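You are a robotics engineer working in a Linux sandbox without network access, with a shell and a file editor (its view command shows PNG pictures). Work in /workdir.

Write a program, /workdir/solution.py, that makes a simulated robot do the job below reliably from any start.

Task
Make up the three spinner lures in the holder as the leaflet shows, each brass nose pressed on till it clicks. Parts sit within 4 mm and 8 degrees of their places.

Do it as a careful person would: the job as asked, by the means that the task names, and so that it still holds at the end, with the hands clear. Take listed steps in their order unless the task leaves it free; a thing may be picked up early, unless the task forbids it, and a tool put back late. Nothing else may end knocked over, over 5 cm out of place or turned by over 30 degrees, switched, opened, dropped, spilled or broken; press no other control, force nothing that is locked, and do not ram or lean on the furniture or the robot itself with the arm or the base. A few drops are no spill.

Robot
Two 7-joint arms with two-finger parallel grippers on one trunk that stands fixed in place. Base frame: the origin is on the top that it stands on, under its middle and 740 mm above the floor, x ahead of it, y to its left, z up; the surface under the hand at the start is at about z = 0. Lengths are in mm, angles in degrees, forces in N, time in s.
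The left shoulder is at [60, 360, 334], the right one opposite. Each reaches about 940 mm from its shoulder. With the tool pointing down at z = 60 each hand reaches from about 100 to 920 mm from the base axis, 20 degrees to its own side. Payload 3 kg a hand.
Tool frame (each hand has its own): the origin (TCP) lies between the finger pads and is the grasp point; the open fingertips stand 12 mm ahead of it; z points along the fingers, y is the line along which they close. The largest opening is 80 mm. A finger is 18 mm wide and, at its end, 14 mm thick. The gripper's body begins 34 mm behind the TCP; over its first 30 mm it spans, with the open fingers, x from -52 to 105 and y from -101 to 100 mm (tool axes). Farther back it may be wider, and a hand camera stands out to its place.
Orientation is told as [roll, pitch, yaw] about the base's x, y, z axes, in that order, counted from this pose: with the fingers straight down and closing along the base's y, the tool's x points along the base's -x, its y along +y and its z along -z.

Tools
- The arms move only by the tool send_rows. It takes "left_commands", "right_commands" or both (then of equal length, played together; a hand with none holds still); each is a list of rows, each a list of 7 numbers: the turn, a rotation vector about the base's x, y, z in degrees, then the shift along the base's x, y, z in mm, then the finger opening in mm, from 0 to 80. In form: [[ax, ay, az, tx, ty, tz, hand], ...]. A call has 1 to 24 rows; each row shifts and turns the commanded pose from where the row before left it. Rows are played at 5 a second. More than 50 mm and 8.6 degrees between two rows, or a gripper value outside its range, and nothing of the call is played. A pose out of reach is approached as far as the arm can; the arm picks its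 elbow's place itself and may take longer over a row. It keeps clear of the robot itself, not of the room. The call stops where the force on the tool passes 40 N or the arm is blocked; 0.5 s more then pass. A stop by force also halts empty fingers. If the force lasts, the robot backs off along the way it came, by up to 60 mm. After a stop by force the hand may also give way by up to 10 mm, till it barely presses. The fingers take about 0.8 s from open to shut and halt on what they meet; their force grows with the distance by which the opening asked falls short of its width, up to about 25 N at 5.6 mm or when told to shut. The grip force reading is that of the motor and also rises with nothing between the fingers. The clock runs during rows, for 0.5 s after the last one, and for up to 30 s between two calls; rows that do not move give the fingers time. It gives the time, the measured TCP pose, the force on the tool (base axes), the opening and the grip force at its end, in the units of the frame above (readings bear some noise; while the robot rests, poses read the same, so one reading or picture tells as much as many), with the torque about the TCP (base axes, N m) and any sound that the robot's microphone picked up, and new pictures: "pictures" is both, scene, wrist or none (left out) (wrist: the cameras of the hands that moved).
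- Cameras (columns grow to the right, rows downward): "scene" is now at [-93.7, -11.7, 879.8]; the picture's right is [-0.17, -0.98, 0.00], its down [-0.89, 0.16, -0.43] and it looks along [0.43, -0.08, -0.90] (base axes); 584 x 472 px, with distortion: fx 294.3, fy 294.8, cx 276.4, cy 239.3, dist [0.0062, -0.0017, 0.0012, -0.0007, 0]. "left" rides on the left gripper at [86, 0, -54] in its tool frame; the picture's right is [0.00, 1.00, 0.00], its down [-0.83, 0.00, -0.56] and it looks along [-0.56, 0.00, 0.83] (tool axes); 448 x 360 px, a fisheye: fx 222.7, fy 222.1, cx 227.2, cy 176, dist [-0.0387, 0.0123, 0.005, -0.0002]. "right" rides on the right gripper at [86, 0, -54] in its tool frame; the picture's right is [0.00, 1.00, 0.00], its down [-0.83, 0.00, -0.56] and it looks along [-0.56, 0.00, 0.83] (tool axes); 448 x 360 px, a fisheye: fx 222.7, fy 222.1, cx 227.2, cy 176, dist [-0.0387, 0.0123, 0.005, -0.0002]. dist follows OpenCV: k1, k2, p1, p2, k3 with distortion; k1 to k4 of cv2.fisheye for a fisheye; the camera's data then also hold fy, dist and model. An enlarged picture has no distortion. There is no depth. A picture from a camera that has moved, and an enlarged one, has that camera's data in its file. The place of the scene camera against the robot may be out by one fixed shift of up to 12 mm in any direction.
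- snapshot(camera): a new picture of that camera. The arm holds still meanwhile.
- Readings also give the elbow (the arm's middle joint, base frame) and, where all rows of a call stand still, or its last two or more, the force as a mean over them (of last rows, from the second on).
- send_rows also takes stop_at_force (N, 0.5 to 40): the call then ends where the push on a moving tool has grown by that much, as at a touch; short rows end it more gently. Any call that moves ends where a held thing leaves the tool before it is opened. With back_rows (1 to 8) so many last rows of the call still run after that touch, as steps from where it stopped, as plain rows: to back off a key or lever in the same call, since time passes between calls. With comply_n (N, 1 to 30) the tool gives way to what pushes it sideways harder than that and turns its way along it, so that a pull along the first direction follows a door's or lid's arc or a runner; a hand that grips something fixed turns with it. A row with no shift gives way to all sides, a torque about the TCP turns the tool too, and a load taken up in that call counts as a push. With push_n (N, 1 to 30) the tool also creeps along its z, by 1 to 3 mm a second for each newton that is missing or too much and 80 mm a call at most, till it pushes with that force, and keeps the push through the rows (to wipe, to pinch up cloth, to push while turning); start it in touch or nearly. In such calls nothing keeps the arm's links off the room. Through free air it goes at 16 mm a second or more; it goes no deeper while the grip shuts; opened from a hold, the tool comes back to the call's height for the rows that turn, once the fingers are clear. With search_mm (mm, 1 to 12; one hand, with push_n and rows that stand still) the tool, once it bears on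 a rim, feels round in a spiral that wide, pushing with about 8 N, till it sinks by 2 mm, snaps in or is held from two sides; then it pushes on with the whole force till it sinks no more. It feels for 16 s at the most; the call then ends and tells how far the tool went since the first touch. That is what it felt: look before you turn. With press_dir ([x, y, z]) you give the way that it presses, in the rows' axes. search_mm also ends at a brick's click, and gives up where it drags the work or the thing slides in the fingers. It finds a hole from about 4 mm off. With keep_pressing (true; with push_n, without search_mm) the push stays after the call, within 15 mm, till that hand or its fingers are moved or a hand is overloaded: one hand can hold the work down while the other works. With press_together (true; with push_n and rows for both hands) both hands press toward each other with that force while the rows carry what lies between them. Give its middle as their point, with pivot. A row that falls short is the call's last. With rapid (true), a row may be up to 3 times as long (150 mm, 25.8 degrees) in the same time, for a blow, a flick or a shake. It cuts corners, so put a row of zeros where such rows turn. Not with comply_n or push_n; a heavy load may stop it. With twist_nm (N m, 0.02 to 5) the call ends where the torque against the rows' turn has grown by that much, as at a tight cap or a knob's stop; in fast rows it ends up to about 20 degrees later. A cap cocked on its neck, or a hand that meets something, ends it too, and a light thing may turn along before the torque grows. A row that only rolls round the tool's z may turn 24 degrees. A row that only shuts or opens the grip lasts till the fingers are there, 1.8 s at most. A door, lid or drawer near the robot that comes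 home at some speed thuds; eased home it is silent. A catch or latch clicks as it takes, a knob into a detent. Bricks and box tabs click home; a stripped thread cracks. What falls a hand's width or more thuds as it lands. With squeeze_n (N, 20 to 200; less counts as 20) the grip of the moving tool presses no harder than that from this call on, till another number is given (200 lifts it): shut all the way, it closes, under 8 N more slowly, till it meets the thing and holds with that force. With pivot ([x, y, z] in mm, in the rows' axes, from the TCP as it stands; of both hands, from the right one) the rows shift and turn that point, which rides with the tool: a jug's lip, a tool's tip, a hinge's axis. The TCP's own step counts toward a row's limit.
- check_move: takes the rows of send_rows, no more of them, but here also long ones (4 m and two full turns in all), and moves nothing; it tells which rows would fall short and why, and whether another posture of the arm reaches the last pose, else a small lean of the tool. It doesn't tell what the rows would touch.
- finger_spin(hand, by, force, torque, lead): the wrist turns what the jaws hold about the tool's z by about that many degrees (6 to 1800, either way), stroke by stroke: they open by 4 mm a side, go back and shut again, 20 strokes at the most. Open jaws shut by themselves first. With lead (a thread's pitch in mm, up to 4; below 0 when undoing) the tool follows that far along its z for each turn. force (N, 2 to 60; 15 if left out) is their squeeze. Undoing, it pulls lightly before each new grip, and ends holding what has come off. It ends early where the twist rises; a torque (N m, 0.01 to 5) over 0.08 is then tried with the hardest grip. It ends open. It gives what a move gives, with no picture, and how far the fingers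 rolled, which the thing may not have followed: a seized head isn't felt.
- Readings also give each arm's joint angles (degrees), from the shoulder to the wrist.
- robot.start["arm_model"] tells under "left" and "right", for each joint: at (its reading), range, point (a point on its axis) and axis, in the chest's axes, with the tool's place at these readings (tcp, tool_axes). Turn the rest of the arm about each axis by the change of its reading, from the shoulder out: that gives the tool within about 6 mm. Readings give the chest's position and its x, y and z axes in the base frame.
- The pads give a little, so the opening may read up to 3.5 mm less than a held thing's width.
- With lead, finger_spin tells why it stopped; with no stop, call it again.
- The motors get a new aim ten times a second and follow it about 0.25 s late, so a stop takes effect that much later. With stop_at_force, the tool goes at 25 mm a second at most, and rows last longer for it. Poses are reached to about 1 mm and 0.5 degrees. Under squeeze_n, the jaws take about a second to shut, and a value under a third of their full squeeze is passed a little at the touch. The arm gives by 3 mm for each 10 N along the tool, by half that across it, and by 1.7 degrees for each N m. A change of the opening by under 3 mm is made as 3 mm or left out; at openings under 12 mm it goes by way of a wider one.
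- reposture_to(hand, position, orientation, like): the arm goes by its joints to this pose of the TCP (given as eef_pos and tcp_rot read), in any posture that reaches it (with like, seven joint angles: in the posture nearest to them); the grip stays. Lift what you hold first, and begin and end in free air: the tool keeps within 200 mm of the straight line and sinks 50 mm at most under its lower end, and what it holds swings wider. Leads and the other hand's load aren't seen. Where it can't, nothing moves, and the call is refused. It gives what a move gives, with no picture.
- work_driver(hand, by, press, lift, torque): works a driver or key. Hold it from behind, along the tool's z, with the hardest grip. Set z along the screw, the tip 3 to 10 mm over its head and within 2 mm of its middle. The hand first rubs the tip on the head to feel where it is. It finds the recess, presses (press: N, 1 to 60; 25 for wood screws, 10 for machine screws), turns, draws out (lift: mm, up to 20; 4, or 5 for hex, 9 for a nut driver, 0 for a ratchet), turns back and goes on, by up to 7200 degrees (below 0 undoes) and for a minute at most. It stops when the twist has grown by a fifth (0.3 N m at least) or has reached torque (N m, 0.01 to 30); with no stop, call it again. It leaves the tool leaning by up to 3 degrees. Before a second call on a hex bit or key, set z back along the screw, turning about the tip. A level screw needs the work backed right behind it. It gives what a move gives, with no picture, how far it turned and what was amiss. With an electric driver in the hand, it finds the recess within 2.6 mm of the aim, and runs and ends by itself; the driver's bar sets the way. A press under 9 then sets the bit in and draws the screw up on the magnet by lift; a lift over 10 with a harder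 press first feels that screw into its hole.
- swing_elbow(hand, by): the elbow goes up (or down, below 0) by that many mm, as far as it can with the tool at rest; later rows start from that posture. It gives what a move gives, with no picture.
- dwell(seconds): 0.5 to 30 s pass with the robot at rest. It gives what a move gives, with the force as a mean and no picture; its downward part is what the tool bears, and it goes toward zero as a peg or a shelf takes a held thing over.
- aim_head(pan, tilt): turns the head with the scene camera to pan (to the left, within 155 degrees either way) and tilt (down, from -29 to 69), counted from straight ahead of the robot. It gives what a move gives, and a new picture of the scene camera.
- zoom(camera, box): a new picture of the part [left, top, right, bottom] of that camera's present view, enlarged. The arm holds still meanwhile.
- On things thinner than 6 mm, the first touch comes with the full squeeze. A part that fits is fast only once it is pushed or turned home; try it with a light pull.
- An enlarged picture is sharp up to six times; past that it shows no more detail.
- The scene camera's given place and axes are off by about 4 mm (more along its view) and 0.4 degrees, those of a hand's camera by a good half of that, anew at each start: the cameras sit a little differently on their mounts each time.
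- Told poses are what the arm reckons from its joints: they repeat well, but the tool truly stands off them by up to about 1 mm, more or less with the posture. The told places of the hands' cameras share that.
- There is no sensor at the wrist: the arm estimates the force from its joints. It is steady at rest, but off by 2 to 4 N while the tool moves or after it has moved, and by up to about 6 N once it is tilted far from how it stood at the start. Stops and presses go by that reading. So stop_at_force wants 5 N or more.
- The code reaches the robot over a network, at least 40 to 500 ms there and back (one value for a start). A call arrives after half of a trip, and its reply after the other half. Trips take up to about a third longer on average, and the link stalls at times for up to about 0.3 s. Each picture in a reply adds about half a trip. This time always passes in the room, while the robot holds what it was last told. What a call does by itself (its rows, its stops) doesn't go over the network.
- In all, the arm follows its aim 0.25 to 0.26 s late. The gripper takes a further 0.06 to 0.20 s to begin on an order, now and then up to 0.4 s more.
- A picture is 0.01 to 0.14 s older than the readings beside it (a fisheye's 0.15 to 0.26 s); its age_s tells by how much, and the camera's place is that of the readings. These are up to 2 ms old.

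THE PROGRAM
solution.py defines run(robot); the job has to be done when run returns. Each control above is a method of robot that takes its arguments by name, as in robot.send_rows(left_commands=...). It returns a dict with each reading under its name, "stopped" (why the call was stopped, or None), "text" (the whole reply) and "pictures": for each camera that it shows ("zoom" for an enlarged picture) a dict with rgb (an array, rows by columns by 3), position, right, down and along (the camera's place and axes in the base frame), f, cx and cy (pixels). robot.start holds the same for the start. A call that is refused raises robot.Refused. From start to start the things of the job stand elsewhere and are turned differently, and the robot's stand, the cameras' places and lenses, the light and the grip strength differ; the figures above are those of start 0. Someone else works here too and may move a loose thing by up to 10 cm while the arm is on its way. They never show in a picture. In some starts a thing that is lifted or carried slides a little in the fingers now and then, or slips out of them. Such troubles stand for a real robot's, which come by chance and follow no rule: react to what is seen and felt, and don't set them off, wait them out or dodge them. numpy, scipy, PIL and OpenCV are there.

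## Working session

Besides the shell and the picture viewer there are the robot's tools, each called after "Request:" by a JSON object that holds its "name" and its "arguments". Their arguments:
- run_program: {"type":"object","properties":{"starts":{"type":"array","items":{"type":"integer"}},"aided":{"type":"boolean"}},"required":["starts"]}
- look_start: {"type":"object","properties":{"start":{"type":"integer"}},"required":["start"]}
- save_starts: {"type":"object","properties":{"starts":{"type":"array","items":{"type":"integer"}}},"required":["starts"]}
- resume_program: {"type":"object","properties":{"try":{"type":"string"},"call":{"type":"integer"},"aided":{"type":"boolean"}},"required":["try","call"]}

Start 0 reads:
t: 0.0
left_eef_pos: [577.1, 31.2, 288.4]
left_tcp_rot: [0.0, 0.0, 0.0]
left_contact_force: [0.0, 0.0, 0.0]
left_ft_torque: [0.0, 0.0, 0.0]
left_finger_gap: 79.9
left_grasp_force: 0.1
left_joint angles: [27.2, 13.4, 5.6, 107.7, -1.5, 59.0, 33.5]
left_elbow: [191.9, 283.1, 622.9]
right_eef_pos: [400.2, -356.2, 317.4]
right_tcp_rot: [0.0, 0.1, -0.1]
right_contact_force: [0.0, 0.0, 0.0]
right_ft_torque: [0.0, 0.0, 0.0]
right_finger_gap: 79.9
right_grasp_force: 0.0
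right_joint angles: [0.5, -36.9, 0.1, 155.6, 0.1, 61.4, 0.6]
right_elbow: [-64.1, -361.1, 635.9]
chest position: [0.0, 0.0, 334.0]
chest axes: [[1.0, -0.0002, 0.0], [0.0002, 1.0, 0.0], [0.0, 0.0, 1.0]]
head pan, tilt: [-10.0, 64.3]
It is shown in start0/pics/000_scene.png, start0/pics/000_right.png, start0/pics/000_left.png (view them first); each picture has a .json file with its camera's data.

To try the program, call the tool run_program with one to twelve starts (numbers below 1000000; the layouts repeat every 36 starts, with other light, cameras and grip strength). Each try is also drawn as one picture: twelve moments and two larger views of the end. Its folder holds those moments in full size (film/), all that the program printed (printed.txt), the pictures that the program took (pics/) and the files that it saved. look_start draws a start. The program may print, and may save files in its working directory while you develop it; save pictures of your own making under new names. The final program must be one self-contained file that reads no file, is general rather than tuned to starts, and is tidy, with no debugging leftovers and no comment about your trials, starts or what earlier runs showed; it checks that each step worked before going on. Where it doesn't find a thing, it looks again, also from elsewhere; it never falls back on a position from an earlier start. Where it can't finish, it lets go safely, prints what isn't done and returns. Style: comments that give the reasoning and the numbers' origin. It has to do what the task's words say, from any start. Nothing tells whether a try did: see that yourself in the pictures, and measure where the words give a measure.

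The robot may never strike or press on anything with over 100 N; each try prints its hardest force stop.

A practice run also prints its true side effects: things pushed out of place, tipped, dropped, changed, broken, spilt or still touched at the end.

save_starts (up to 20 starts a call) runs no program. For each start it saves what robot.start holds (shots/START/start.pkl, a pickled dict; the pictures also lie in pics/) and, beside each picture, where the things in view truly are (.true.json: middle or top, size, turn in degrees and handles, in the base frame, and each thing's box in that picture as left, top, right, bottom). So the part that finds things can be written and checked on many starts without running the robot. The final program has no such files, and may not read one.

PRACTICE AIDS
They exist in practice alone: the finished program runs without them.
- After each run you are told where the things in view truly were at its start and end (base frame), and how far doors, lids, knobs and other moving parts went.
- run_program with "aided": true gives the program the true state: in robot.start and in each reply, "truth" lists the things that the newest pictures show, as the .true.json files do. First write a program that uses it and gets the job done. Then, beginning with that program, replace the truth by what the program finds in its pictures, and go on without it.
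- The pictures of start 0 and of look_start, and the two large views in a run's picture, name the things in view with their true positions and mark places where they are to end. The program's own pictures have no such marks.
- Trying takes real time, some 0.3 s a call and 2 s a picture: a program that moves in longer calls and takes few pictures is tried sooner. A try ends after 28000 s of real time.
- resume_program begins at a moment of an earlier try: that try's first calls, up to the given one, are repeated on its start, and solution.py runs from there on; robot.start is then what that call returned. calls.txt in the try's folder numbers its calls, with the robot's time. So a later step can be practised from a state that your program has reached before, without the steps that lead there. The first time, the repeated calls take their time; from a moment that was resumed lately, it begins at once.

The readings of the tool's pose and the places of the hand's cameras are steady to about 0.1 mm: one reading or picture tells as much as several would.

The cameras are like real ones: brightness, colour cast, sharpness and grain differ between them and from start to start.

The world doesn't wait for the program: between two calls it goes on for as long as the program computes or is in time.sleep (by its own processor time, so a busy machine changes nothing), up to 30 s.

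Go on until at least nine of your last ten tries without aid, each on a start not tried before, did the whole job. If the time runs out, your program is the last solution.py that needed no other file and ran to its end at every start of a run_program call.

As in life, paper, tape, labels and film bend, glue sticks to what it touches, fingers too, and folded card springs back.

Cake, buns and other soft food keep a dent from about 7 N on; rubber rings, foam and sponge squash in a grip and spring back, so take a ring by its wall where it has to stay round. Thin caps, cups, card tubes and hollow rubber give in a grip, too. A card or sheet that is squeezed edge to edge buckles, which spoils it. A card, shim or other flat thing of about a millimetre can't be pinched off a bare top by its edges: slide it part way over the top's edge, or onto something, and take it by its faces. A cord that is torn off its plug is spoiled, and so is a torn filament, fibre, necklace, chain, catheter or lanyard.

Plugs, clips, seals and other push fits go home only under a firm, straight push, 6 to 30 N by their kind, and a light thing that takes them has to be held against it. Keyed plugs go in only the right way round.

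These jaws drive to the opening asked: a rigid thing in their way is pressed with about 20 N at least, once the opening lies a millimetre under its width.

```bash
cd /workdir; ls -laR . | head -50; cat start0/pics/*.json
```

```text
.:
total 16
drwxr-xr-x  4 agent agent 4096 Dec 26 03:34 .
drwxr-xr-x 22 root  root  4096 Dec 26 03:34 ..
drwxr-xr-x  2 agent agent 4096 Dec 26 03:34 pics
drwxr-xr-x  3 agent agent 4096 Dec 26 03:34 start0

./pics:
total 8
drwxr-xr-x 2 agent agent 4096 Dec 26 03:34 .
drwxr-xr-x 4 agent agent 4096 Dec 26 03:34 ..

./start0:
total 12
drwxr-xr-x 3 agent agent 4096 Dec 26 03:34 .
drwxr-xr-x 4 agent agent 4096 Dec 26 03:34 ..
drwxr-xr-x 2 agent agent 4096 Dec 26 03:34 pics

./start0/pics:
total 928
drwxr-xr-x 2 agent agent   4096 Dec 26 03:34 .
drwxr-xr-x 3 agent agent   4096 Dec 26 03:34 ..
-rw-r--r-- 1 agent agent    267 Jan  1  1970 000_left.json
-rw-r--r-- 1 agent agent 234504 Jan  1  1970 000_left.png
-rw-r--r-- 1 agent agent    269 Jan  1  1970 000_right.json
-rw-r--r-- 1 agent agent 258888 Jan  1  1970 000_right.png
-rw-r--r-- 1 agent agent    274 Jan  1  1970 000_scene.json
-rw-r--r-- 1 agent agent 427956 Jan  1  1970 000_scene.png
{"position": [491.3, 30.3, 342.5], "right": [-0.0011, 1.0, 0.0011], "down": [0.8262, 0.0003, 0.5635], "along": [0.5635, 0.0015, -0.8262], "f": 222.7, "cx": 227.2, "cy": 176.0, "fy": 222.1, "dist": [-0.0387, 0.0123, 0.005, -0.0002], "model": "fisheye", "age_s": 0.214}{"position": [313.5, -355.8, 372.8], "right": [0.0005, 1.0, 0.0014], "down": [0.8274, -0.0012, 0.5617], "along": [0.5617, 0.0009, -0.8274], "f": 222.7, "cx": 227.2, "cy": 176.0, "fy": 222.1, "dist": [-0.0387, 0.0123, 0.005, -0.0002], "model": "fisheye", "age_s": 0.226}{"position": [-93.7, -11.7, 879.8], "right": [-0.1736, -0.9848, 0.0], "down": [-0.8872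, 0.1564, -0.434], "along": [0.4274, -0.0754, -0.9009], "f": 294.3, "cx": 276.4, "cy": 239.3, "fy": 294.8, "dist": [0.0062, -0.0017, 0.0012, -0.0007, 0], "model": "radial", "age_s": 0.048}
```

View /workdir/start0/pics/000_scene.png

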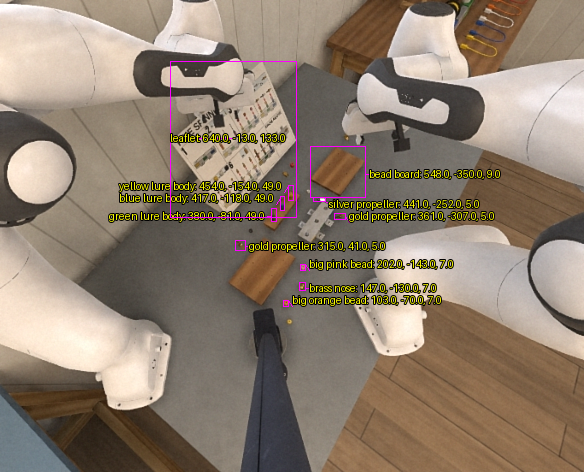

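View /workdir/start0/pics/000_left.png

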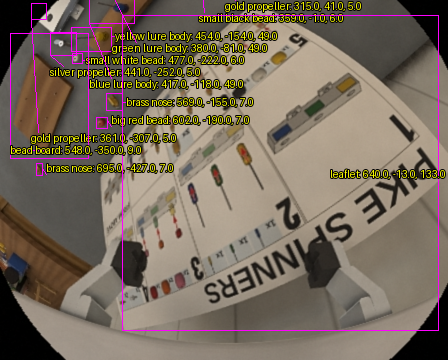

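View /workdir/start0/pics/000_right.png

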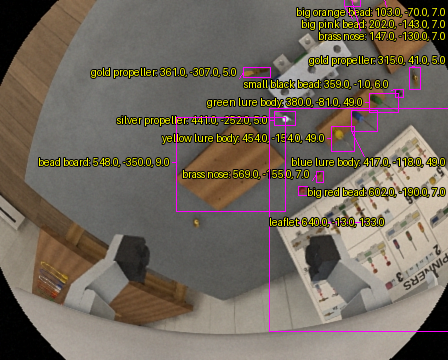

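Request:
{"name": "save_starts", "arguments": {"starts": [0,1,2,3,4,5,6,7,8,9,10,11,12,13,14,15,16,17,18,19]}}

```text
shots/0: start.pkl, pics/000_scene.true.json, pics/000_right.true.json, pics/000_left.true.json
shots/1: start.pkl, pics/000_scene.true.json, pics/000_right.true.json, pics/000_left.true.json
shots/2: start.pkl, pics/000_scene.true.json, pics/000_right.true.json, pics/000_left.true.json
shots/3: start.pkl, pics/000_scene.true.json, pics/000_right.true.json, pics/000_left.true.json
shots/4: start.pkl, pics/000_scene.true.json, pics/000_right.true.json, pics/000_left.true.json
shots/5: start.pkl, pics/000_scene.true.json, pics/000_right.true.json, pics/000_left.true.json
shots/6: start.pkl, pics/000_scene.true.json, pics/000_right.true.json, pics/000_left.true.json
shots/7: start.pkl, pics/000_scene.true.json, pics/000_right.true.json, pics/000_left.true.json
shots/8: start.pkl, pics/000_scene.true.json, pics/000_right.true.json, pics/000_left.true.json
shots/9: start.pkl, pics/000_scene.true.json, pics/000_right.true.json, pics/000_left.true.json
shots/10: start.pkl, pics/000_scene.true.json, pics/000_right.true.json, pics/000_left.true.json
shots/11: start.pkl, pics/000_scene.true.json, pics/000_right.true.json, pics/000_left.true.json
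shots/12: start.pkl, pics/000_scene.true.json, pics/000_right.true.json, pics/000_left.true.json
shots/13: start.pkl, pics/000_scene.true.json, pics/000_right.true.json, pics/000_left.true.json
shots/14: start.pkl, pics/000_scene.true.json, pics/000_right.true.json, pics/000_left.true.json
shots/15: start.pkl, pics/000_scene.true.json, pics/000_right.true.json, pics/000_left.true.json
shots/16: start.pkl, pics/000_scene.true.json, pics/000_right.true.json, pics/000_left.true.json
shots/17: start.pkl, pics/000_scene.true.json, pics/000_right.true.json, pics/000_left.true.json
shots/18: start.pkl, pics/000_scene.true.json, pics/000_right.true.json, pics/000_left.true.json
shots/19: start.pkl, pics/000_scene.true.json, pics/000_right.true.json, pics/000_left.true.json
```

Request:
{"name": "look_start", "arguments": {"start": 1}}

```text
t: 0.0
left_eef_pos: [484.9, -15.1, 267.0]
left_tcp_rot: [0.0, 0.0, 0.0]
left_contact_force: [0.0, 0.0, 0.0]
left_ft_torque: [0.0, 0.0, 0.0]
left_finger_gap: 80.1
left_grasp_force: 0.0
left_joint angles: [38.0, 7.2, 3.5, 119.4, -0.6, 53.4, 41.8]
left_elbow: [153.0, 281.1, 636.9]
right_eef_pos: [474.4, -468.8, 304.7]
right_tcp_rot: [0.0, 0.0, 0.0]
right_contact_force: [0.0, 0.0, 0.0]
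right_ft_torque: [0.0, 0.0, 0.0]
right_finger_gap: 80.1
right_grasp_force: 0.1
right_joint angles: [-15.1, -18.7, 0.4, 143.0, 0.2, 55.8, -14.8]
right_elbow: [38.0, -353.0, 660.0]
chest position: [0.3, 0.0, 334.0]
chest axes: [[1.0, -0.0002, 0.0], [0.0002, 1.0, 0.0], [0.0, 0.0, 1.0]]
head pan, tilt: [-23.9, 64.1]
pictures: runs/002_start1/pics/000_scene.png, runs/002_start1/pics/000_right.png, runs/002_start1/pics/000_left.png
```

```bash
cd /workdir; cat shots/0/pics/000_scene.true.json; echo; cat shots/0/pics/000_right.true.json; echo; python3 -c "
import pickle
d=pickle.load(open('shots/0/start.pkl','rb'))
for k,v in d.items():
    if k=='pictures':
        for c,p in v.items(): print(c,{a:(b.shape if hasattr(b,'shape') else b) for a,b in p.items()})
    else: print(k,':',v)
"; nproc; free -g; python3 -c "import cv2,scipy,numpy;print(cv2.__version__,scipy.__version__,numpy.__version__)"; pip list 2>/dev/null
```

```text
{"time_s": 0.0, "things": [{"name": "yellow lure body", "centre": [454.0, -154.0, 49.0], "size": [14.0, 14.0, 90.0], "yaw": -44.0, "tilt": 0, "foot_top_z": [4.0, 94.0], "box": [288, 185, 293, 200]}, {"name": "big red bead", "centre": [602.0, -190.0, 7.0], "size": [16.0, 16.0, 14.0], "yaw": 43.0, "tilt": 0, "foot_top_z": [0.0, 14.0]}, {"name": "gold propeller", "centre": [315.0, 41.0, 5.0], "size": [44.0, 11.0, 10.0], "yaw": 32.0, "tilt": 0, "foot_top_z": [0.0, 10.0], "box": [235, 240, 245, 250]}, {"name": "small black bead", "centre": [359.0, -1.0, 6.0], "size": [13.0, 13.0, 11.0], "yaw": 41.0, "tilt": 0, "foot_top_z": [0.0, 11.0]}, {"name": "green lure body", "centre": [380.0, -81.0, 49.0], "size": [14.0, 14.0, 90.0], "yaw": -44.0, "tilt": 0, "foot_top_z": [4.0, 94.0], "box": [271, 208, 276, 221]}, {"name": "big orange bead", "centre": [103.0, -70.0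, 7.0], "size": [16.0, 16.0, 14.0], "yaw": 78.0, "tilt": 0, "foot_top_z": [0.0, 14.0], "box": [283, 300, 288, 306]}, {"name": "silver propeller", "centre": [441.0, -252.0, 5.0], "size": [44.0, 11.0, 10.0], "yaw": -116.0, "tilt": 0, "foot_top_z": [0.0, 10.0], "box": [313, 197, 325, 201]}, {"name": "small white bead", "centre": [477.0, -222.0, 6.0], "size": [13.0, 13.0, 11.0], "yaw": 151.0, "tilt": 0, "foot_top_z": [0.0, 11.0]}, {"name": "blue lure body", "centre": [417.0, -118.0, 49.0], "size": [14.0, 14.0, 90.0], "yaw": -44.0, "tilt": 0, "foot_top_z": [4.0, 94.0], "box": [280, 196, 284, 210]}, {"name": "big pink bead", "centre": [202.0, -143.0, 7.0], "size": [16.0, 16.0, 14.0], "yaw": -101.0, "tilt": 0, "foot_top_z": [0.0, 14.0], "box": [300, 264, 305, 270]}, {"name": "gold propeller", "centre": [361.0, -307.0, 5.0], "size": [44.0, 11.0, 10.0], "yaw": 105.0, "tilt": 0, "foot_top_z": [0.0, 10.0], "box": [334, 213, 345, 219]}, {"name": "brass nose", "centre": [569.0, -155.0, 7.0], "size": [14.0, 14.0, 27.0], "yaw": 32.0, "tilt": 90, "foot_top_z": [0.0, 14.0]}, {"name": "brass nose", "centre": [147.0, -130.0, 7.0], "size": [14.0, 14.0, 27.0], "yaw": -33.0, "tilt": 90, "foot_top_z": [0.0, 14.0], "box": [299, 282, 305, 290]}, {"name": "brass nose", "centre": [695.0, -427.0, 7.0], "size": [14.0, 14.0, 27.0], "yaw": 179.0, "tilt": 90, "foot_top_z": [0.0, 14.0]}, {"name": "leaflet", "centre": [640.0, -13.0, 133.0], "size": [420.0, 193.0, 265.0], "yaw": -45.0, "tilt": 0, "foot_top_z": [0.0, 265.0], "box": [170, 61, 296, 217]}, {"name": "bead board", "centre": [548.0, -350.0, 9.0], "size": [184.0, 124.0, 18.0], "yaw": -45.0, "tilt": 0, "foot_top_z": [0.0, 18.0], "box": [310, 146, 365, 197]}]}
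{"time_s": 0.0, "things": [{"name": "yellow lure body", "centre": [454.0, -154.0, 49.0], "size": [14.0, 14.0, 90.0], "yaw": -44.0, "tilt": 0, "foot_top_z": [4.0, 94.0], "box": [331, 126, 354, 151]}, {"name": "big red bead", "centre": [602.0, -190.0, 7.0], "size": [16.0, 16.0, 14.0], "yaw": 43.0, "tilt": 0, "foot_top_z": [0.0, 14.0], "box": [298, 186, 307, 195]}, {"name": "gold propeller", "centre": [315.0, 41.0, 5.0], "size": [44.0, 11.0, 10.0], "yaw": 32.0, "tilt": 0, "foot_top_z": [0.0, 10.0], "box": [409, 67, 420, 89]}, {"name": "small black bead", "centre": [359.0, -1.0, 6.0], "size": [13.0, 13.0, 11.0], "yaw": 41.0, "tilt": 0, "foot_top_z": [0.0, 11.0], "box": [395, 89, 403, 97]}, {"name": "green lure body", "centre": [380.0, -81.0, 49.0], "size": [14.0, 14.0, 90.0], "yaw": -44.0, "tilt": 0, "foot_top_z": [4.0, 94.0], "box": [369, 93, 398, 112]}, {"name": "big orange bead", "centre": [103.0, -70.0, 7.0], "size": [16.0, 16.0, 14.0], "yaw": 78.0, "tilt": 0, "foot_top_z": [0.0, 14.0], "box": [377, -41, 395, -26]}, {"name": "silver propeller", "centre": [441.0, -252.0, 5.0], "size": [44.0, 11.0, 10.0], "yaw": -116.0, "tilt": 0, "foot_top_z": [0.0, 10.0], "box": [274, 111, 295, 125]}, {"name": "small white bead", "centre": [477.0, -222.0, 6.0], "size": [13.0, 13.0, 11.0], "yaw": 151.0, "tilt": 0, "foot_top_z": [0.0, 11.0]}, {"name": "blue lure body", "centre": [417.0, -118.0, 49.0], "size": [14.0, 14.0, 90.0], "yaw": -44.0, "tilt": 0, "foot_top_z": [4.0, 94.0], "box": [351, 110, 377, 131]}, {"name": "big pink bead", "centre": [202.0, -143.0, 7.0], "size": [16.0, 16.0, 14.0], "yaw": -101.0, "tilt": 0, "foot_top_z": [0.0, 14.0], "box": [344, -8, 360, 6]}, {"name": "gold propeller", "centre": [361.0, -307.0, 5.0], "size": [44.0, 11.0, 10.0], "yaw": 105.0, "tilt": 0, "foot_top_z":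 [0.0, 10.0], "box": [243, 67, 270, 77]}, {"name": "brass nose", "centre": [569.0, -155.0, 7.0], "size": [14.0, 14.0, 27.0], "yaw": 32.0, "tilt": 90, "foot_top_z": [0.0, 14.0], "box": [316, 171, 323, 182]}, {"name": "brass nose", "centre": [147.0, -130.0, 7.0], "size": [14.0, 14.0, 27.0], "yaw": -33.0, "tilt": 90, "foot_top_z": [0.0, 14.0], "box": [347, -37, 373, -15]}, {"name": "brass nose", "centre": [695.0, -427.0, 7.0], "size": [14.0, 14.0, 27.0], "yaw": 179.0, "tilt": 90, "foot_top_z": [0.0, 14.0]}, {"name": "leaflet", "centre": [640.0, -13.0, 133.0], "size": [420.0, 193.0, 265.0], "yaw": -45.0, "tilt": 0, "foot_top_z": [0.0, 265.0], "box": [269, 108, 473, 331]}, {"name": "bead board", "centre": [548.0, -350.0, 9.0], "size": [184.0, 124.0, 18.0], "yaw": -45.0, "tilt": 0, "foot_top_z": [0.0, 18.0], "box": [176, 117, 285, 211]}]}
stopped : None
text : t: 0.0
left_eef_pos: [577.1, 31.2, 288.4]
left_tcp_rot: [0.0, 0.0, 0.0]
left_contact_force: [0.0, 0.0, 0.0]
left_ft_torque: [0.0, 0.0, 0.0]
left_finger_gap: 79.9
left_grasp_force: 0.1
left_joint angles: [27.2, 13.4, 5.6, 107.7, -1.5, 59.0, 33.5]
left_elbow: [191.9, 283.1, 622.9]
right_eef_pos: [400.2, -356.2, 317.4]
right_tcp_rot: [0.0, 0.1, -0.1]
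right_contact_force: [0.0, 0.0, 0.0]
right_ft_torque: [0.0, 0.0, 0.0]
right_finger_gap: 79.9
right_grasp_force: 0.0
right_joint angles: [0.5, -36.9, 0.1, 155.6, 0.1, 61.4, 0.6]
right_elbow: [-64.1, -361.1, 635.9]
chest position: [0.0, 0.0, 334.0]
chest axes: [[1.0, -0.0002, 0.0], [0.0002, 1.0, 0.0], [0.0, 0.0, 1.0]]
head pan, tilt: [-10.0, 64.3]
t : 0.0
left_eef_pos : [577.1, 31.2, 288.4]
left_tcp_rot : [0.0, 0.0, 0.0]
left_contact_force : [0.0, 0.0, 0.0]
left_ft_torque : [0.0, 0.0, 0.0]
left_finger_gap : 79.9
left_grasp_force : 0.1
left_joint angles : [27.2, 13.4, 5.6, 107.7, -1.5, 59.0, 33.5]
left_elbow : [191.9, 283.1, 622.9]
right_eef_pos : [400.2, -356.2, 317.4]
right_tcp_rot : [0.0, 0.1, -0.1]
right_contact_force : [0.0, 0.0, 0.0]
right_ft_torque : [0.0, 0.0, 0.0]
right_finger_gap : 79.9
right_grasp_force : 0.0
right_joint angles : [0.5, -36.9, 0.1, 155.6, 0.1, 61.4, 0.6]
right_elbow : [-64.1, -361.1, 635.9]
chest position : [0.0, 0.0, 334.0]
chest axes : [[1.0, -0.0002, 0.0], [0.0002, 1.0, 0.0], [0.0, 0.0, 1.0]]
head pan, tilt : [-10.0, 64.3]
scene {'position': (3,), 'right': (3,), 'down': (3,), 'along': (3,), 'f': 294.3, 'cx': 276.4, 'cy': 239.3, 'fy': 294.8, 'dist': (5,), 'model': 'radial', 'age_s': 0.048, 'rgb': (472, 584, 3)}
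right {'position': (3,), 'right': (3,), 'down': (3,), 'along': (3,), 'f': 222.7, 'cx': 227.2, 'cy': 176.0, 'fy': 222.1, 'dist': (4,), 'model': 'fisheye', 'age_s': 0.226, 'rgb': (360, 448, 3)}
left {'position': (3,), 'right': (3,), 'down': (3,), 'along': (3,), 'f': 222.7, 'cx': 227.2, 'cy': 176.0, 'fy': 222.1, 'dist': (4,), 'model': 'fisheye', 'age_s': 0.214, 'rgb': (360, 448, 3)}
arm_model : {'left': {'at': [27.21, 13.36, 5.62, 107.71, -1.52, 58.96, 33.51], 'range': [[-164.0, 164.0], [-99.0, 99.0], [-164.0, 164.0], [6.0, 174.0], [-164.0, 164.0], [-33.0, 179.0], [-209.0, 119.0]], 'point': [[60.0, 360.0, 0.0], [60.0, 360.0, 0.0], [124.9, 326.6, 307.5], [192.3, 282.9, 288.5], [503.5, 79.9, 161.5], [503.5, 79.9, 161.5], [577.0, 31.3, 54.5]], 'axis': [[0.0, 0.0, -1.0], [0.4572, 0.8894, 0.0], [-0.2054, 0.1056, -0.973], [0.5398, 0.8415, -0.0226], [-0.7152, 0.4726, 0.515], [0.5514, 0.8343, 0.0002], [-0.0008, 0.0003, 1.0]], 'slides': [False, False, False, False, False, False, False], 'tcp': [577.1, 31.3, -45.5], 'tool_axes': [[-1.0, -0.0008, -0.0008], [-0.0008, 1.0, -0.0003], [0.0008, -0.0003, -1.0]]}, 'right': {'at': [0.5, -36.94, 0.15, 155.58, 0.1, 61.43, 0.62], 'range': [[-164.0, 164.0], [-99.0, 99.0], [-164.0, 164.0], [6.0, 174.0], [-164.0, 164.0], [-33.0, 179.0], [-209.0, 119.0]], 'point': [[60.0, -360.0, 0.0], [60.0, -360.0, 0.0], [-129.9, -361.7, 252.6], [-64.0, -360.9, 302.2], [312.6, -357.0, 190.5], [312.6, -357.0, 190.5], [400.4, -356.1, 83.4]], 'axis': [[0.0, 0.0, 1.0], [-0.0087, 1.0, 0.0], [-0.601, -0.0052, 0.7993], [-0.0107, 0.9999, -0.0015], [0.8776, 0.0087, -0.4794], [-0.0099, 1.0, 0.0], [-0.0013, -0.0001, -1.0]], 'slides': [False, False, False, False, False, False, False], 'tcp': [400.3, -356.1, -16.6], 'tool_axes': [[-1.0, 0.001, 0.0013], [0.001, 1.0, -0.0001], [-0.0013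, -0.0001, -1.0]]}}
2
               total        used        free      shared  buff/cache   available
Mem:               3           0           3           0           0           3
Swap:              0           0           0
4.12.0 1.16.1 2.3.5
```

View /workdir/runs/002_start1/pics/000_scene.png

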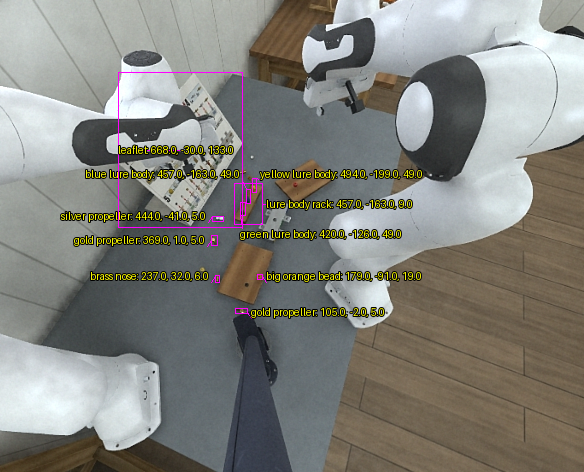

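```bash
cd /workdir; cat > tl.py <<'E'
import json,glob,sys
for s in sys.argv[1:]:
    T={}
    for f in glob.glob(f'shots/{s}/pics/*.true.json'):
        for t in json.load(open(f))['things']:
            T[(t['name'],tuple(t['centre']))]=t
    print('---',s)
    for k in sorted(T):
        t=T[k]; print('  ',t['name'],t['centre'],t['size'],t['yaw'],t['tilt'],{a:b for a,b in t.items() if a not in('name','centre','size','yaw','tilt','box','foot_top_z')} or '')
E
python3 tl.py 1 2 3 4 5; ls shots/0/pics
```

```text
--- 1
   big orange bead [179.0, -91.0, 19.0] [16.0, 16.0, 14.0] -21.0 0 
   big pink bead [486.0, -424.0, 19.0] [16.0, 16.0, 14.0] -138.0 0 
   big red bead [455.0, -351.0, 19.0] [16.0, 16.0, 14.0] -17.0 0 
   blue lure body [457.0, -163.0, 49.0] [14.0, 14.0, 90.0] -45.0 0 
   brass nose [237.0, 32.0, 6.0] [14.0, 14.0, 27.0] 65.0 90 
   brass nose [566.0, -208.0, 7.0] [14.0, 14.0, 27.0] 24.0 90 
   brass nose [601.0, -193.0, 7.0] [14.0, 14.0, 27.0] 84.0 90 
   gold propeller [105.0, -2.0, 5.0] [44.0, 11.0, 10.0] 46.0 0 
   gold propeller [369.0, 1.0, 5.0] [44.0, 11.0, 10.0] -176.0 0 
   green lure body [420.0, -126.0, 49.0] [14.0, 14.0, 90.0] -45.0 0 
   leaflet [668.0, -30.0, 133.0] [420.0, 193.0, 265.0] -47.0 0 
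   lure body rack [457.0, -163.0, 9.0] [160.0, 44.0, 18.0] -45.0 0 
   silver propeller [444.0, -41.0, 5.0] [44.0, 11.0, 10.0] -109.0 0 
   small white bead [653.0, -256.0, 6.0] [13.0, 13.0, 11.0] 120.0 0 
   small yellow bead [281.0, 68.0, 6.0] [13.0, 13.0, 11.0] 34.0 0 
   yellow lure body [494.0, -199.0, 49.0] [14.0, 14.0, 90.0] -45.0 0 
--- 2
   bead board [548.0, 350.0, 9.0] [184.0, 124.0, 18.0] -135.0 0 
   big orange bead [421.0, 412.0, 7.0] [16.0, 16.0, 14.0] -176.0 0 
   big pink bead [305.0, -42.0, 7.0] [16.0, 16.0, 14.0] 86.0 0 
   big red bead [262.0, -62.0, 7.0] [16.0, 16.0, 14.0] 144.0 0 
   blue lure body [422.0, 140.0, 49.0] [14.0, 14.0, 90.0] -103.0 0 
   brass nose [371.0, 7.0, 7.0] [14.0, 14.0, 27.0] 29.0 90 
   brass nose [480.0, 45.0, 7.0] [14.0, 14.0, 27.0] -105.0 90 
   brass nose [543.0, 493.0, 7.0] [14.0, 14.0, 27.0] -69.0 90 
   gold propeller [410.0, 334.0, 5.0] [44.0, 11.0, 10.0] -21.0 0 
   gold propeller [559.0, 182.0, 5.0] [44.0, 11.0, 10.0] 55.0 0 
   green lure body [433.0, 190.0, 49.0] [14.0, 14.0, 90.0] -103.0 0 
   leaflet [621.0, -10.0, 133.0] [420.0, 193.0, 265.0] -131.0 0 
   silver propeller [361.0, -55.0, 5.0] [44.0, 11.0, 10.0] 77.0 0 
   small black bead [569.0, 129.0, 6.0] [13.0, 13.0, 11.0] -139.0 0 
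   small yellow bead [615.0, 455.0, 6.0] [13.0, 13.0, 11.0] -115.0 0 
   yellow lure body [410.0, 89.0, 49.0] [14.0, 14.0, 90.0] -103.0 0 
--- 3
   big orange bead [326.0, 22.0, 7.0] [16.0, 16.0, 14.0] -94.0 0 
   big pink bead [687.0, -339.0, 7.0] [16.0, 16.0, 14.0] 70.0 0 
   big red bead [557.0, -218.0, 7.0] [16.0, 16.0, 14.0] 47.0 0 
   blue lure body [441.0, -144.0, 49.0] [14.0, 14.0, 90.0] -46.0 0 
   brass nose [330.0, -283.0, 7.0] [14.0, 14.0, 27.0] 106.0 90 
   brass nose [371.0, -186.0, 6.0] [14.0, 14.0, 27.0] -51.0 90 
   brass nose [493.0, -524.0, 19.0] [14.0, 14.0, 27.0] 62.0 90 
   gold propeller [211.0, 140.0, 5.0] [44.0, 11.0, 10.0] -19.0 0 
   gold propeller [492.0, -116.0, 5.0] [44.0, 11.0, 10.0] 122.0 0 
   green lure body [405.0, -106.0, 49.0] [14.0, 14.0, 90.0] -46.0 0 
   leaflet [645.0, -57.0, 133.0] [420.0, 193.0, 265.0] -49.0 0 
   silver propeller [454.0, -467.0, 17.0] [44.0, 11.0, 10.0] 178.0 0 
   small black bead [70.0, -128.0, 6.0] [13.0, 13.0, 11.0] 121.0 0 
   small white bead [596.0, -249.0, 6.0] [13.0, 13.0, 11.0] 115.0 0 
   small yellow bead [252.0, -229.0, 6.0] [13.0, 13.0, 11.0] 18.0 0 
   yellow lure body [477.0, -181.0, 49.0] [14.0, 14.0, 90.0] -46.0 0 
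--- 4
   big orange bead [535.0, 326.0, 19.0] [16.0, 16.0, 14.0] -72.0 0 
   big pink bead [264.0, 253.0, 7.0] [16.0, 16.0, 14.0] -159.0 0 
   big red bead [288.0, -80.0, 7.0] [16.0, 16.0, 14.0] 177.0 0 
   blue lure body [414.0, 146.0, 49.0] [14.0, 14.0, 90.0] -118.0 0 
   brass nose [255.0, 139.0, 7.0] [14.0, 14.0, 27.0] -14.0 90 
   brass nose [319.0, -7.0, 7.0] [14.0, 14.0, 27.0] -104.0 90 
   brass nose [555.0, 182.0, 19.0] [14.0, 14.0, 27.0] 65.0 90 
   gold propeller [504.0, 112.0, 5.0] [44.0, 11.0, 10.0] 170.0 0 
   gold propeller [598.0, 274.0, 17.0] [44.0, 11.0, 10.0] 0.0 0 
   green lure body [438.0, 192.0, 49.0] [14.0, 14.0, 90.0] -118.0 0 
   leaflet [584.0, -34.0, 133.0] [420.0, 193.0, 265.0] -127.0 0 
   silver propeller [285.0, 84.0, 11.0] [44.0, 11.0, 10.0] 169.0 80 
   small black bead [356.0, 393.0, 6.0] [13.0, 13.0, 11.0] 94.0 0 
   small white bead [141.0, -90.0, 6.0] [13.0, 13.0, 11.0] 71.0 0 
   small yellow bead [512.0, 472.0, 6.0] [13.0, 13.0, 11.0] 106.0 0 
   yellow lure body [389.0, 100.0, 49.0] [14.0, 14.0, 90.0] -118.0 0 
--- 5
   big orange bead [408.0, 190.0, 7.0] [16.0, 16.0, 14.0] 172.0 0 
   big pink bead [501.0, 125.0, 7.0] [16.0, 16.0, 14.0] 104.0 0 
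   big red bead [351.0, 146.0, 7.0] [16.0, 16.0, 14.0] -94.0 0 
   blue lure body [428.0, 138.0, 49.0] [14.0, 14.0, 90.0] -135.0 0 
   brass nose [135.0, 92.0, 7.0] [14.0, 14.0, 27.0] -168.0 90 
   brass nose [294.0, -66.0, 7.0] [14.0, 14.0, 27.0] 153.0 90 
   brass nose [575.0, 225.0, 19.0] [14.0, 14.0, 27.0] 33.0 90 
   gold propeller [460.0, 278.0, 5.0] [44.0, 11.0, 10.0] -79.0 180 
   gold propeller [565.0, 514.0, 5.0] [44.0, 11.0, 10.0] 88.0 0 
   green lure body [464.0, 175.0, 49.0] [14.0, 14.0, 90.0] -135.0 0 
   leaflet [618.0, 18.0, 133.0] [420.0, 193.0, 265.0] -132.0 0 
   silver propeller [233.0, 146.0, 5.0] [44.0, 11.0, 10.0] -56.0 0 
   small black bead [479.0, 387.0, 6.0] [13.0, 13.0, 11.0] -44.0 0 
   small white bead [255.0, 15.0, 18.0] [13.0, 13.0, 11.0] 147.0 0 
   small yellow bead [343.0, 429.0, 6.0] [13.0, 13.0, 11.0] 5.0 0 
   yellow lure body [391.0, 101.0, 49.0] [14.0, 14.0, 90.0] -135.0 0 
000_left.json
000_left.png
000_left.true.json
000_right.json
000_right.png
000_right.true.json
000_scene.json
000_scene.png
000_scene.true.json
```

```bash
cd /workdir; mkdir -p v; python3 -c "
import pickle,numpy as np,cv2
ims=[]
for s in range(0,6):
    d=pickle.load(open(f'shots/{s}/start.pkl','rb'))
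    ims.append(d['pictures']['scene']['rgb'])
M=np.vstack([np.hstack(ims[:3]),np.hstack(ims[3:6])])
cv2.imwrite('v/m.png',M[:,:,::-1])
"
```

```text
(no output)
```

View /workdir/v/m.png

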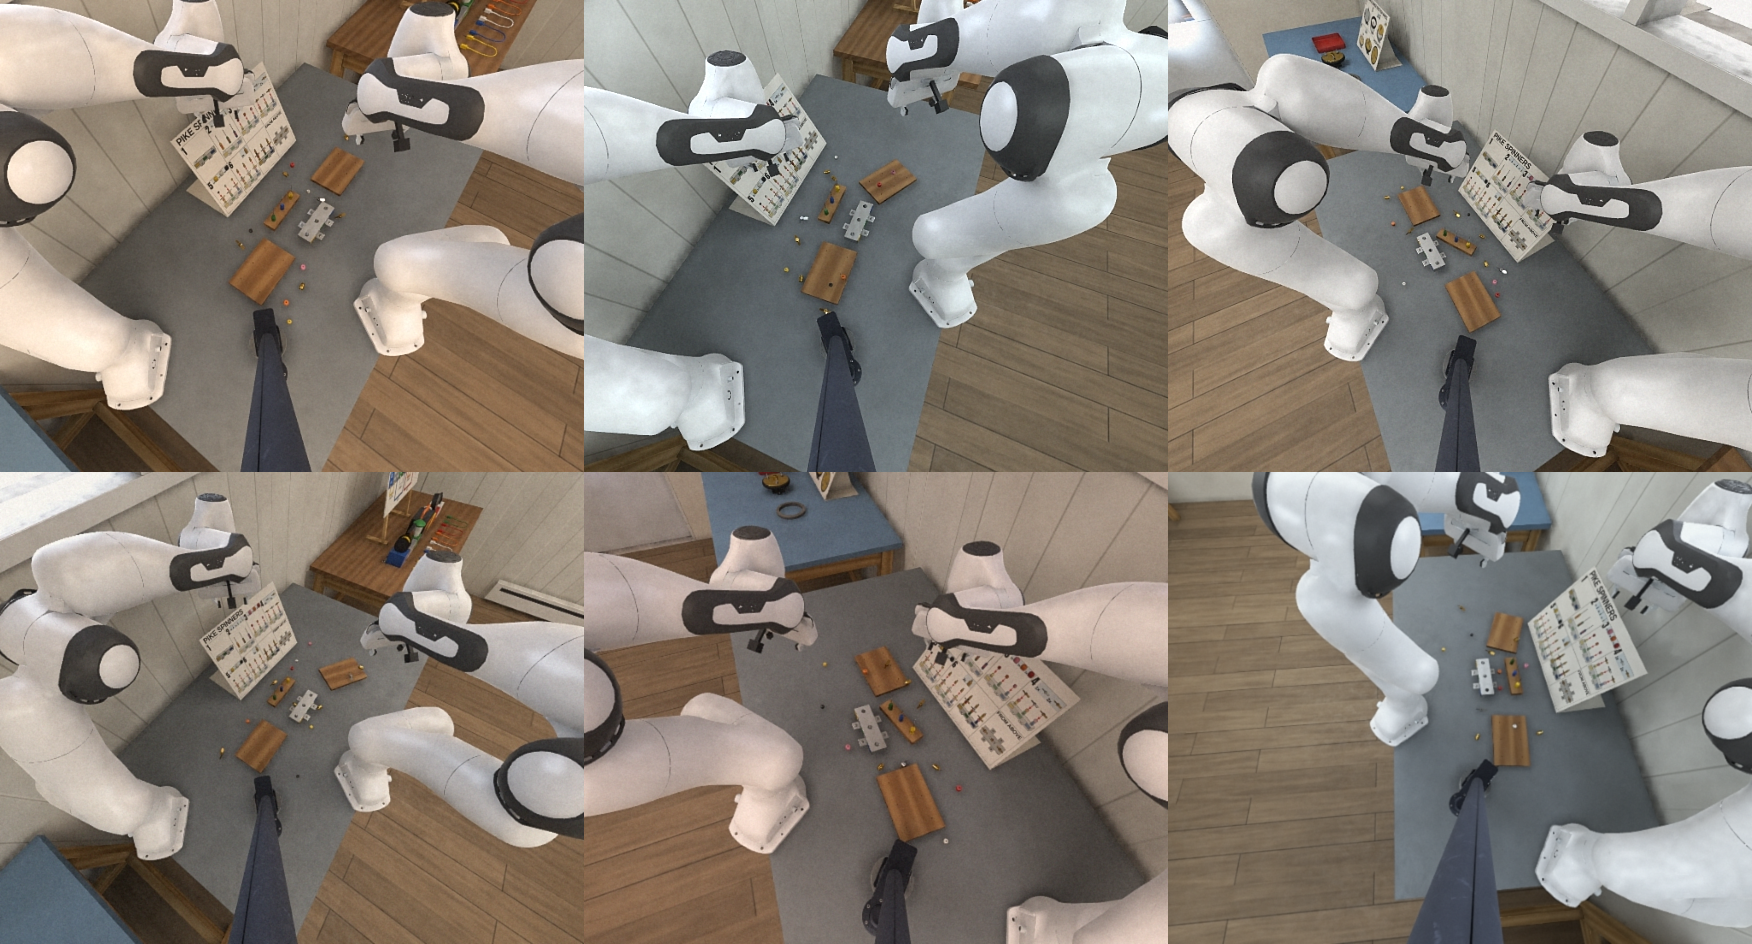

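```bash
cd /workdir; cat > solution.py <<'E'
import numpy as np, cv2, pickle
def run(robot):
    r=robot.send_rows(left_commands=[[0,0,0,-15,35,10,80]]*12, right_commands=[[0,0,0,0,-15,10,80]]*12, pictures='scene')
    print(r['text'])
    for i,b in enumerate([[165,55,305,220],[165,110,240,185],[215,60,290,135],[190,145,265,220],[230,100,305,175],[255,175,345,250],[220,230,310,320],[290,130,380,210]]):
        r=robot.zoom(camera='scene',box=b)
        print(r['text']); print({k:(v.shape if hasattr(v,'shape') else v) for k,v in r['pictures']['zoom'].items()})
E
```

```text
(no output)
```

Request:
{"name": "run_program", "arguments": {"starts": [0], "aided": true}}

```text
start 0: the program ran to its end; ended at 5 s after 9 calls; force stops 1, the hardest at 40 N; side effects: none; picture: runs/003_start0/film.png
truly, at the start (base frame, mm): yellow lure body middle [454.0, -154.0, 49.0], turned -44.0 degrees; big red bead middle [602.0, -190.0, 7.0], turned 43.0 degrees; gold propeller middle [315.0, 41.0, 5.0], turned 32.0 degrees; small black bead middle [359.0, -1.0, 6.0], turned 41.0 degrees; green lure body middle [380.0, -81.0, 49.0], turned -44.0 degrees; big orange bead middle [103.0, -70.0, 7.0], turned 78.0 degrees; silver propeller middle [441.0, -252.0, 5.0], turned -116.0 degrees; small white bead middle [477.0, -222.0, 6.0], turned 151.0 degrees; blue lure body middle [417.0, -118.0, 49.0], turned -44.0 degrees; big pink bead middle [202.0, -143.0, 7.0], turned -101.0 degrees; gold propeller middle [361.0, -307.0, 5.0], turned 105.0 degrees; brass nose middle [569.0, -155.0, 7.0], turned 32.0 degrees; brass nose middle [147.0, -130.0, 7.0], turned -33.0 degrees; brass nose middle [695.0, -427.0, 7.0], turned 179.0 degrees; leaflet middle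 [640.0, -13.0, 133.0], turned -45.0 degrees; bead board middle [548.0, -350.0, 9.0], turned -45.0 degrees
truly, at the end (base frame, mm): yellow lure body middle [454.0, -154.0, 49.0], turned -44.0 degrees; big red bead middle [602.0, -190.0, 7.0], turned 43.0 degrees; gold propeller middle [315.0, 41.0, 5.0], turned 32.0 degrees; small black bead middle [359.0, -1.0, 6.0], turned 41.0 degrees; green lure body middle [380.0, -81.0, 49.0], turned -44.0 degrees; big orange bead middle [103.0, -70.0, 7.0], turned 78.0 degrees; silver propeller middle [441.0, -252.0, 5.0], turned -116.0 degrees; small white bead middle [477.0, -222.0, 6.0], turned 151.0 degrees; blue lure body middle [417.0, -118.0, 49.0], turned -44.0 degrees; big pink bead middle [202.0, -143.0, 7.0], turned -101.0 degrees; gold propeller middle [361.0, -307.0, 5.0], turned 105.0 degrees; brass nose middle [569.0, -155.0, 7.0], turned 32.0 degrees; brass nose middle [147.0, -130.0, 7.0], turned -33.0 degrees; brass nose middle [695.0, -427.0, 7.0], turned 179.0 degrees; leaflet middle [640.0, -13.0, 133.0], turned -45.0 degrees; bead board middle [548.0, -350.0, 9.0], turned -45.0 degrees
, 249.5, 350.7]
left_tcp_rot: [-0.4, -0.4, -0.1]
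left_contact_force: [0.0, 0.0, 0.9]
left_ft_torque: [0.03, 0.06, -0.1]
left_finger_gap: 79.9
left_grasp_force: 0.0
left_joint angles: [17.7, -20.5, -2.9, 137.6, -0.8, 62.4, 15.2]
left_elbow: [30.0, 374.0, 659.1]
right_eef_pos: [399.8, -450.7, 380.1]
right_tcp_rot: [0.0, 0.1, -0.1]
right_contact_force: [0.8, 0.3, -0.5]
right_ft_torque: [0.17, 0.15, 0.03]
right_finger_gap: 79.9
right_grasp_force: 0.1
right_joint angles: [-5.2, -37.7, -8.3, 146.4, -5.4, 71.2, -9.9]
right_elbow: [-69.0, -360.0, 634.0]
left joints allow a turn about the tool's z of: [270.0, -110.0]
right joints allow a turn about the tool's z of: [190.0, -250.0]
chest position: [0.0, 0.0, 334.0]
chest axes: [[1.0, 0.0001, 0.0], [-0.0001, 1.0, 0.0], [0.0, 0.0, 1.0]]
head pan, tilt: [-10.0, 64.3]
stops so far: 1, the hardest at 40 N
stopped in row 8 (left hand): the force on the tool passed its limit at 40 N (the readings are from after the stop); the commanded pose is now the measured one
2.88 times; it has an f, cx and cy of its own
{'position': (3,), 'right': (3,), 'down': (3,), 'along': (3,), 'f': 848.3, 'cx': 410.9, 'cy': 530.4, 'age_s': 0.027, 'rgb': (475, 584, 3)}
6.34 times; it has an f, cx and cy of its own
{'position': (3,), 'right': (3,), 'down': (3,), 'along': (3,), 'f': 1866.7, 'cx': 759.7, 'cy': 818.8, 'age_s': 0.022, 'rgb': (475, 584, 3)}
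6.34 times; it has an f, cx and cy of its own
{'position': (3,), 'right': (3,), 'down': (3,), 'along': (3,), 'f': 1866.7, 'cx': 443.1, 'cy': 1135.3, 'age_s': 0.053, 'rgb': (475, 584, 3)}
6.34 times; it has an f, cx and cy of its own
{'position': (3,), 'right': (3,), 'down': (3,), 'along': (3,), 'f': 1866.7, 'cx': 601.5, 'cy': 597.1, 'age_s': 0.031, 'rgb': (475, 584, 3)}
6.34 times; it has an f, cx and cy of its own
{'position': (3,), 'right': (3,), 'down': (3,), 'along': (3,), 'f': 1864.6, 'cx': 348.1, 'cy': 881.6, 'age_s': 0.029, 'rgb': (475, 584, 3)}
6.34 times; it has an f, cx and cy of its own
{'position': (3,), 'right': (3,), 'down': (3,), 'along': (3,), 'f': 1866.7, 'cx': 142.1, 'cy': 407.2, 'age_s': 0.027, 'rgb': (475, 584, 3)}
5.29 times; it has an f, cx and cy of its own
{'position': (3,), 'right': (3,), 'down': (3,), 'along': (3,), 'f': 1558.0, 'cx': 352.1, 'cy': 49.1, 'age_s': 0.025, 'rgb': (475, 584, 3)}
5.94 times; it has an f, cx and cy of its own
{'position': (3,), 'right': (3,), 'down': (3,), 'along': (3,), 'f': 1749.2, 'cx': -56.6, 'cy': 648.6, 'age_s': 0.043, 'rgb': (475, 584, 3)}
```

View /workdir/runs/003_start0/film.png

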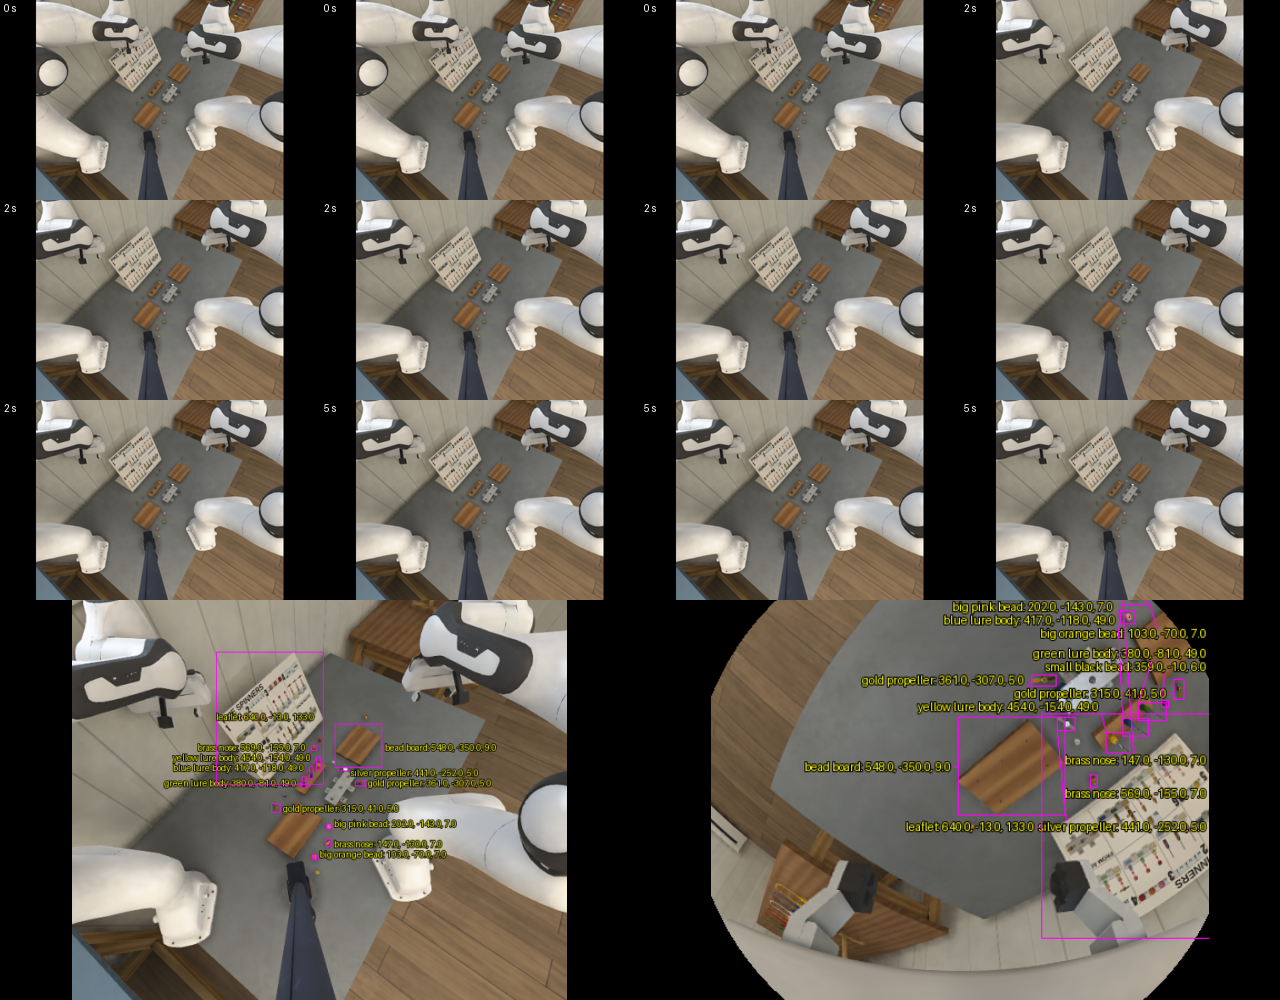

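```bash
cd /workdir; ls -R runs/003_start0; cat runs/003_start0/calls.txt; head -30 runs/003_start0/printed.txt
```

```text
runs/003_start0:
calls.txt
film
film.png
pics
printed.txt
solution.py

runs/003_start0/film:
00_0s.png
01_0s.png
02_0s.png
03_2s.png
04_2s.png
05_2s.png
06_2s.png
07_2s.png
08_2s.png
09_5s.png
10_5s.png
11_5s.png

runs/003_start0/pics:
000_left.json
000_left.png
000_right.json
000_right.png
000_scene.json
000_scene.png
001_scene.json
001_scene.png
002_zoom.json
002_zoom.png
003_zoom.json
003_zoom.png
004_zoom.json
004_zoom.png
005_zoom.json
005_zoom.png
006_zoom.json
006_zoom.png
007_zoom.json
007_zoom.png
008_zoom.json
008_zoom.png
009_zoom.json
009_zoom.png
1 2.2 s send_rows
2 2.6 s zoom
3 2.9 s zoom
4 3.3 s zoom
5 3.6 s zoom
6 3.9 s zoom
7 4.2 s zoom
8 4.6 s zoom
9 4.9 s zoom
t: 2.2
left_eef_pos: [481.6, 249.5, 350.7]
left_tcp_rot: [-0.4, -0.4, -0.1]
left_contact_force: [0.0, 0.0, 0.9]
left_ft_torque: [0.03, 0.06, -0.1]
left_finger_gap: 79.9
left_grasp_force: 0.0
left_joint angles: [17.7, -20.5, -2.9, 137.6, -0.8, 62.4, 15.2]
left_elbow: [30.0, 374.0, 659.1]
right_eef_pos: [399.8, -450.7, 380.1]
right_tcp_rot: [0.0, 0.1, -0.1]
right_contact_force: [0.8, 0.3, -0.5]
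right_ft_torque: [0.17, 0.15, 0.03]
right_finger_gap: 79.9
right_grasp_force: 0.1
right_joint angles: [-5.2, -37.7, -8.3, 146.4, -5.4, 71.2, -9.9]
right_elbow: [-69.0, -360.0, 634.0]
left joints allow a turn about the tool's z of: [270.0, -110.0]
right joints allow a turn about the tool's z of: [190.0, -250.0]
chest position: [0.0, 0.0, 334.0]
chest axes: [[1.0, 0.0001, 0.0], [-0.0001, 1.0, 0.0], [0.0, 0.0, 1.0]]
head pan, tilt: [-10.0, 64.3]
stops so far: 1, the hardest at 40 N
stopped in row 8 (left hand): the force on the tool passed its limit at 40 N (the readings are from after the stop); the commanded pose is now the measured one
2.88 times; it has an f, cx and cy of its own
{'position': (3,), 'right': (3,), 'down': (3,), 'along': (3,), 'f': 848.3, 'cx': 410.9, 'cy': 530.4, 'age_s': 0.027, 'rgb': (475, 584, 3)}
6.34 times; it has an f, cx and cy of its own
{'position': (3,), 'right': (3,), 'down': (3,), 'along': (3,), 'f': 1866.7, 'cx': 759.7, 'cy': 818.8, 'age_s': 0.022, 'rgb': (475, 584, 3)}
6.34 times; it has an f, cx and cy of its own
{'position': (3,), 'right': (3,), 'down': (3,), 'along': (3,), 'f': 1866.7, 'cx': 443.1, 'cy': 1135.3, 'age_s': 0.053, 'rgb': (475, 584, 3)}
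```

```bash
cd /workdir; python3 -c "
import numpy as np,cv2
ims=[cv2.imread(f'runs/003_start0/pics/00{i}_zoom.png') for i in range(2,10)]
cv2.imwrite('v/m.png',np.vstack([np.hstack(ims[1:3]),np.hstack(ims[3:5])]))
cv2.imwrite('v/m2.png',np.vstack([np.hstack([ims[0],ims[5]]),np.hstack(ims[6:8])]))
"
```

```text
(no output)
```

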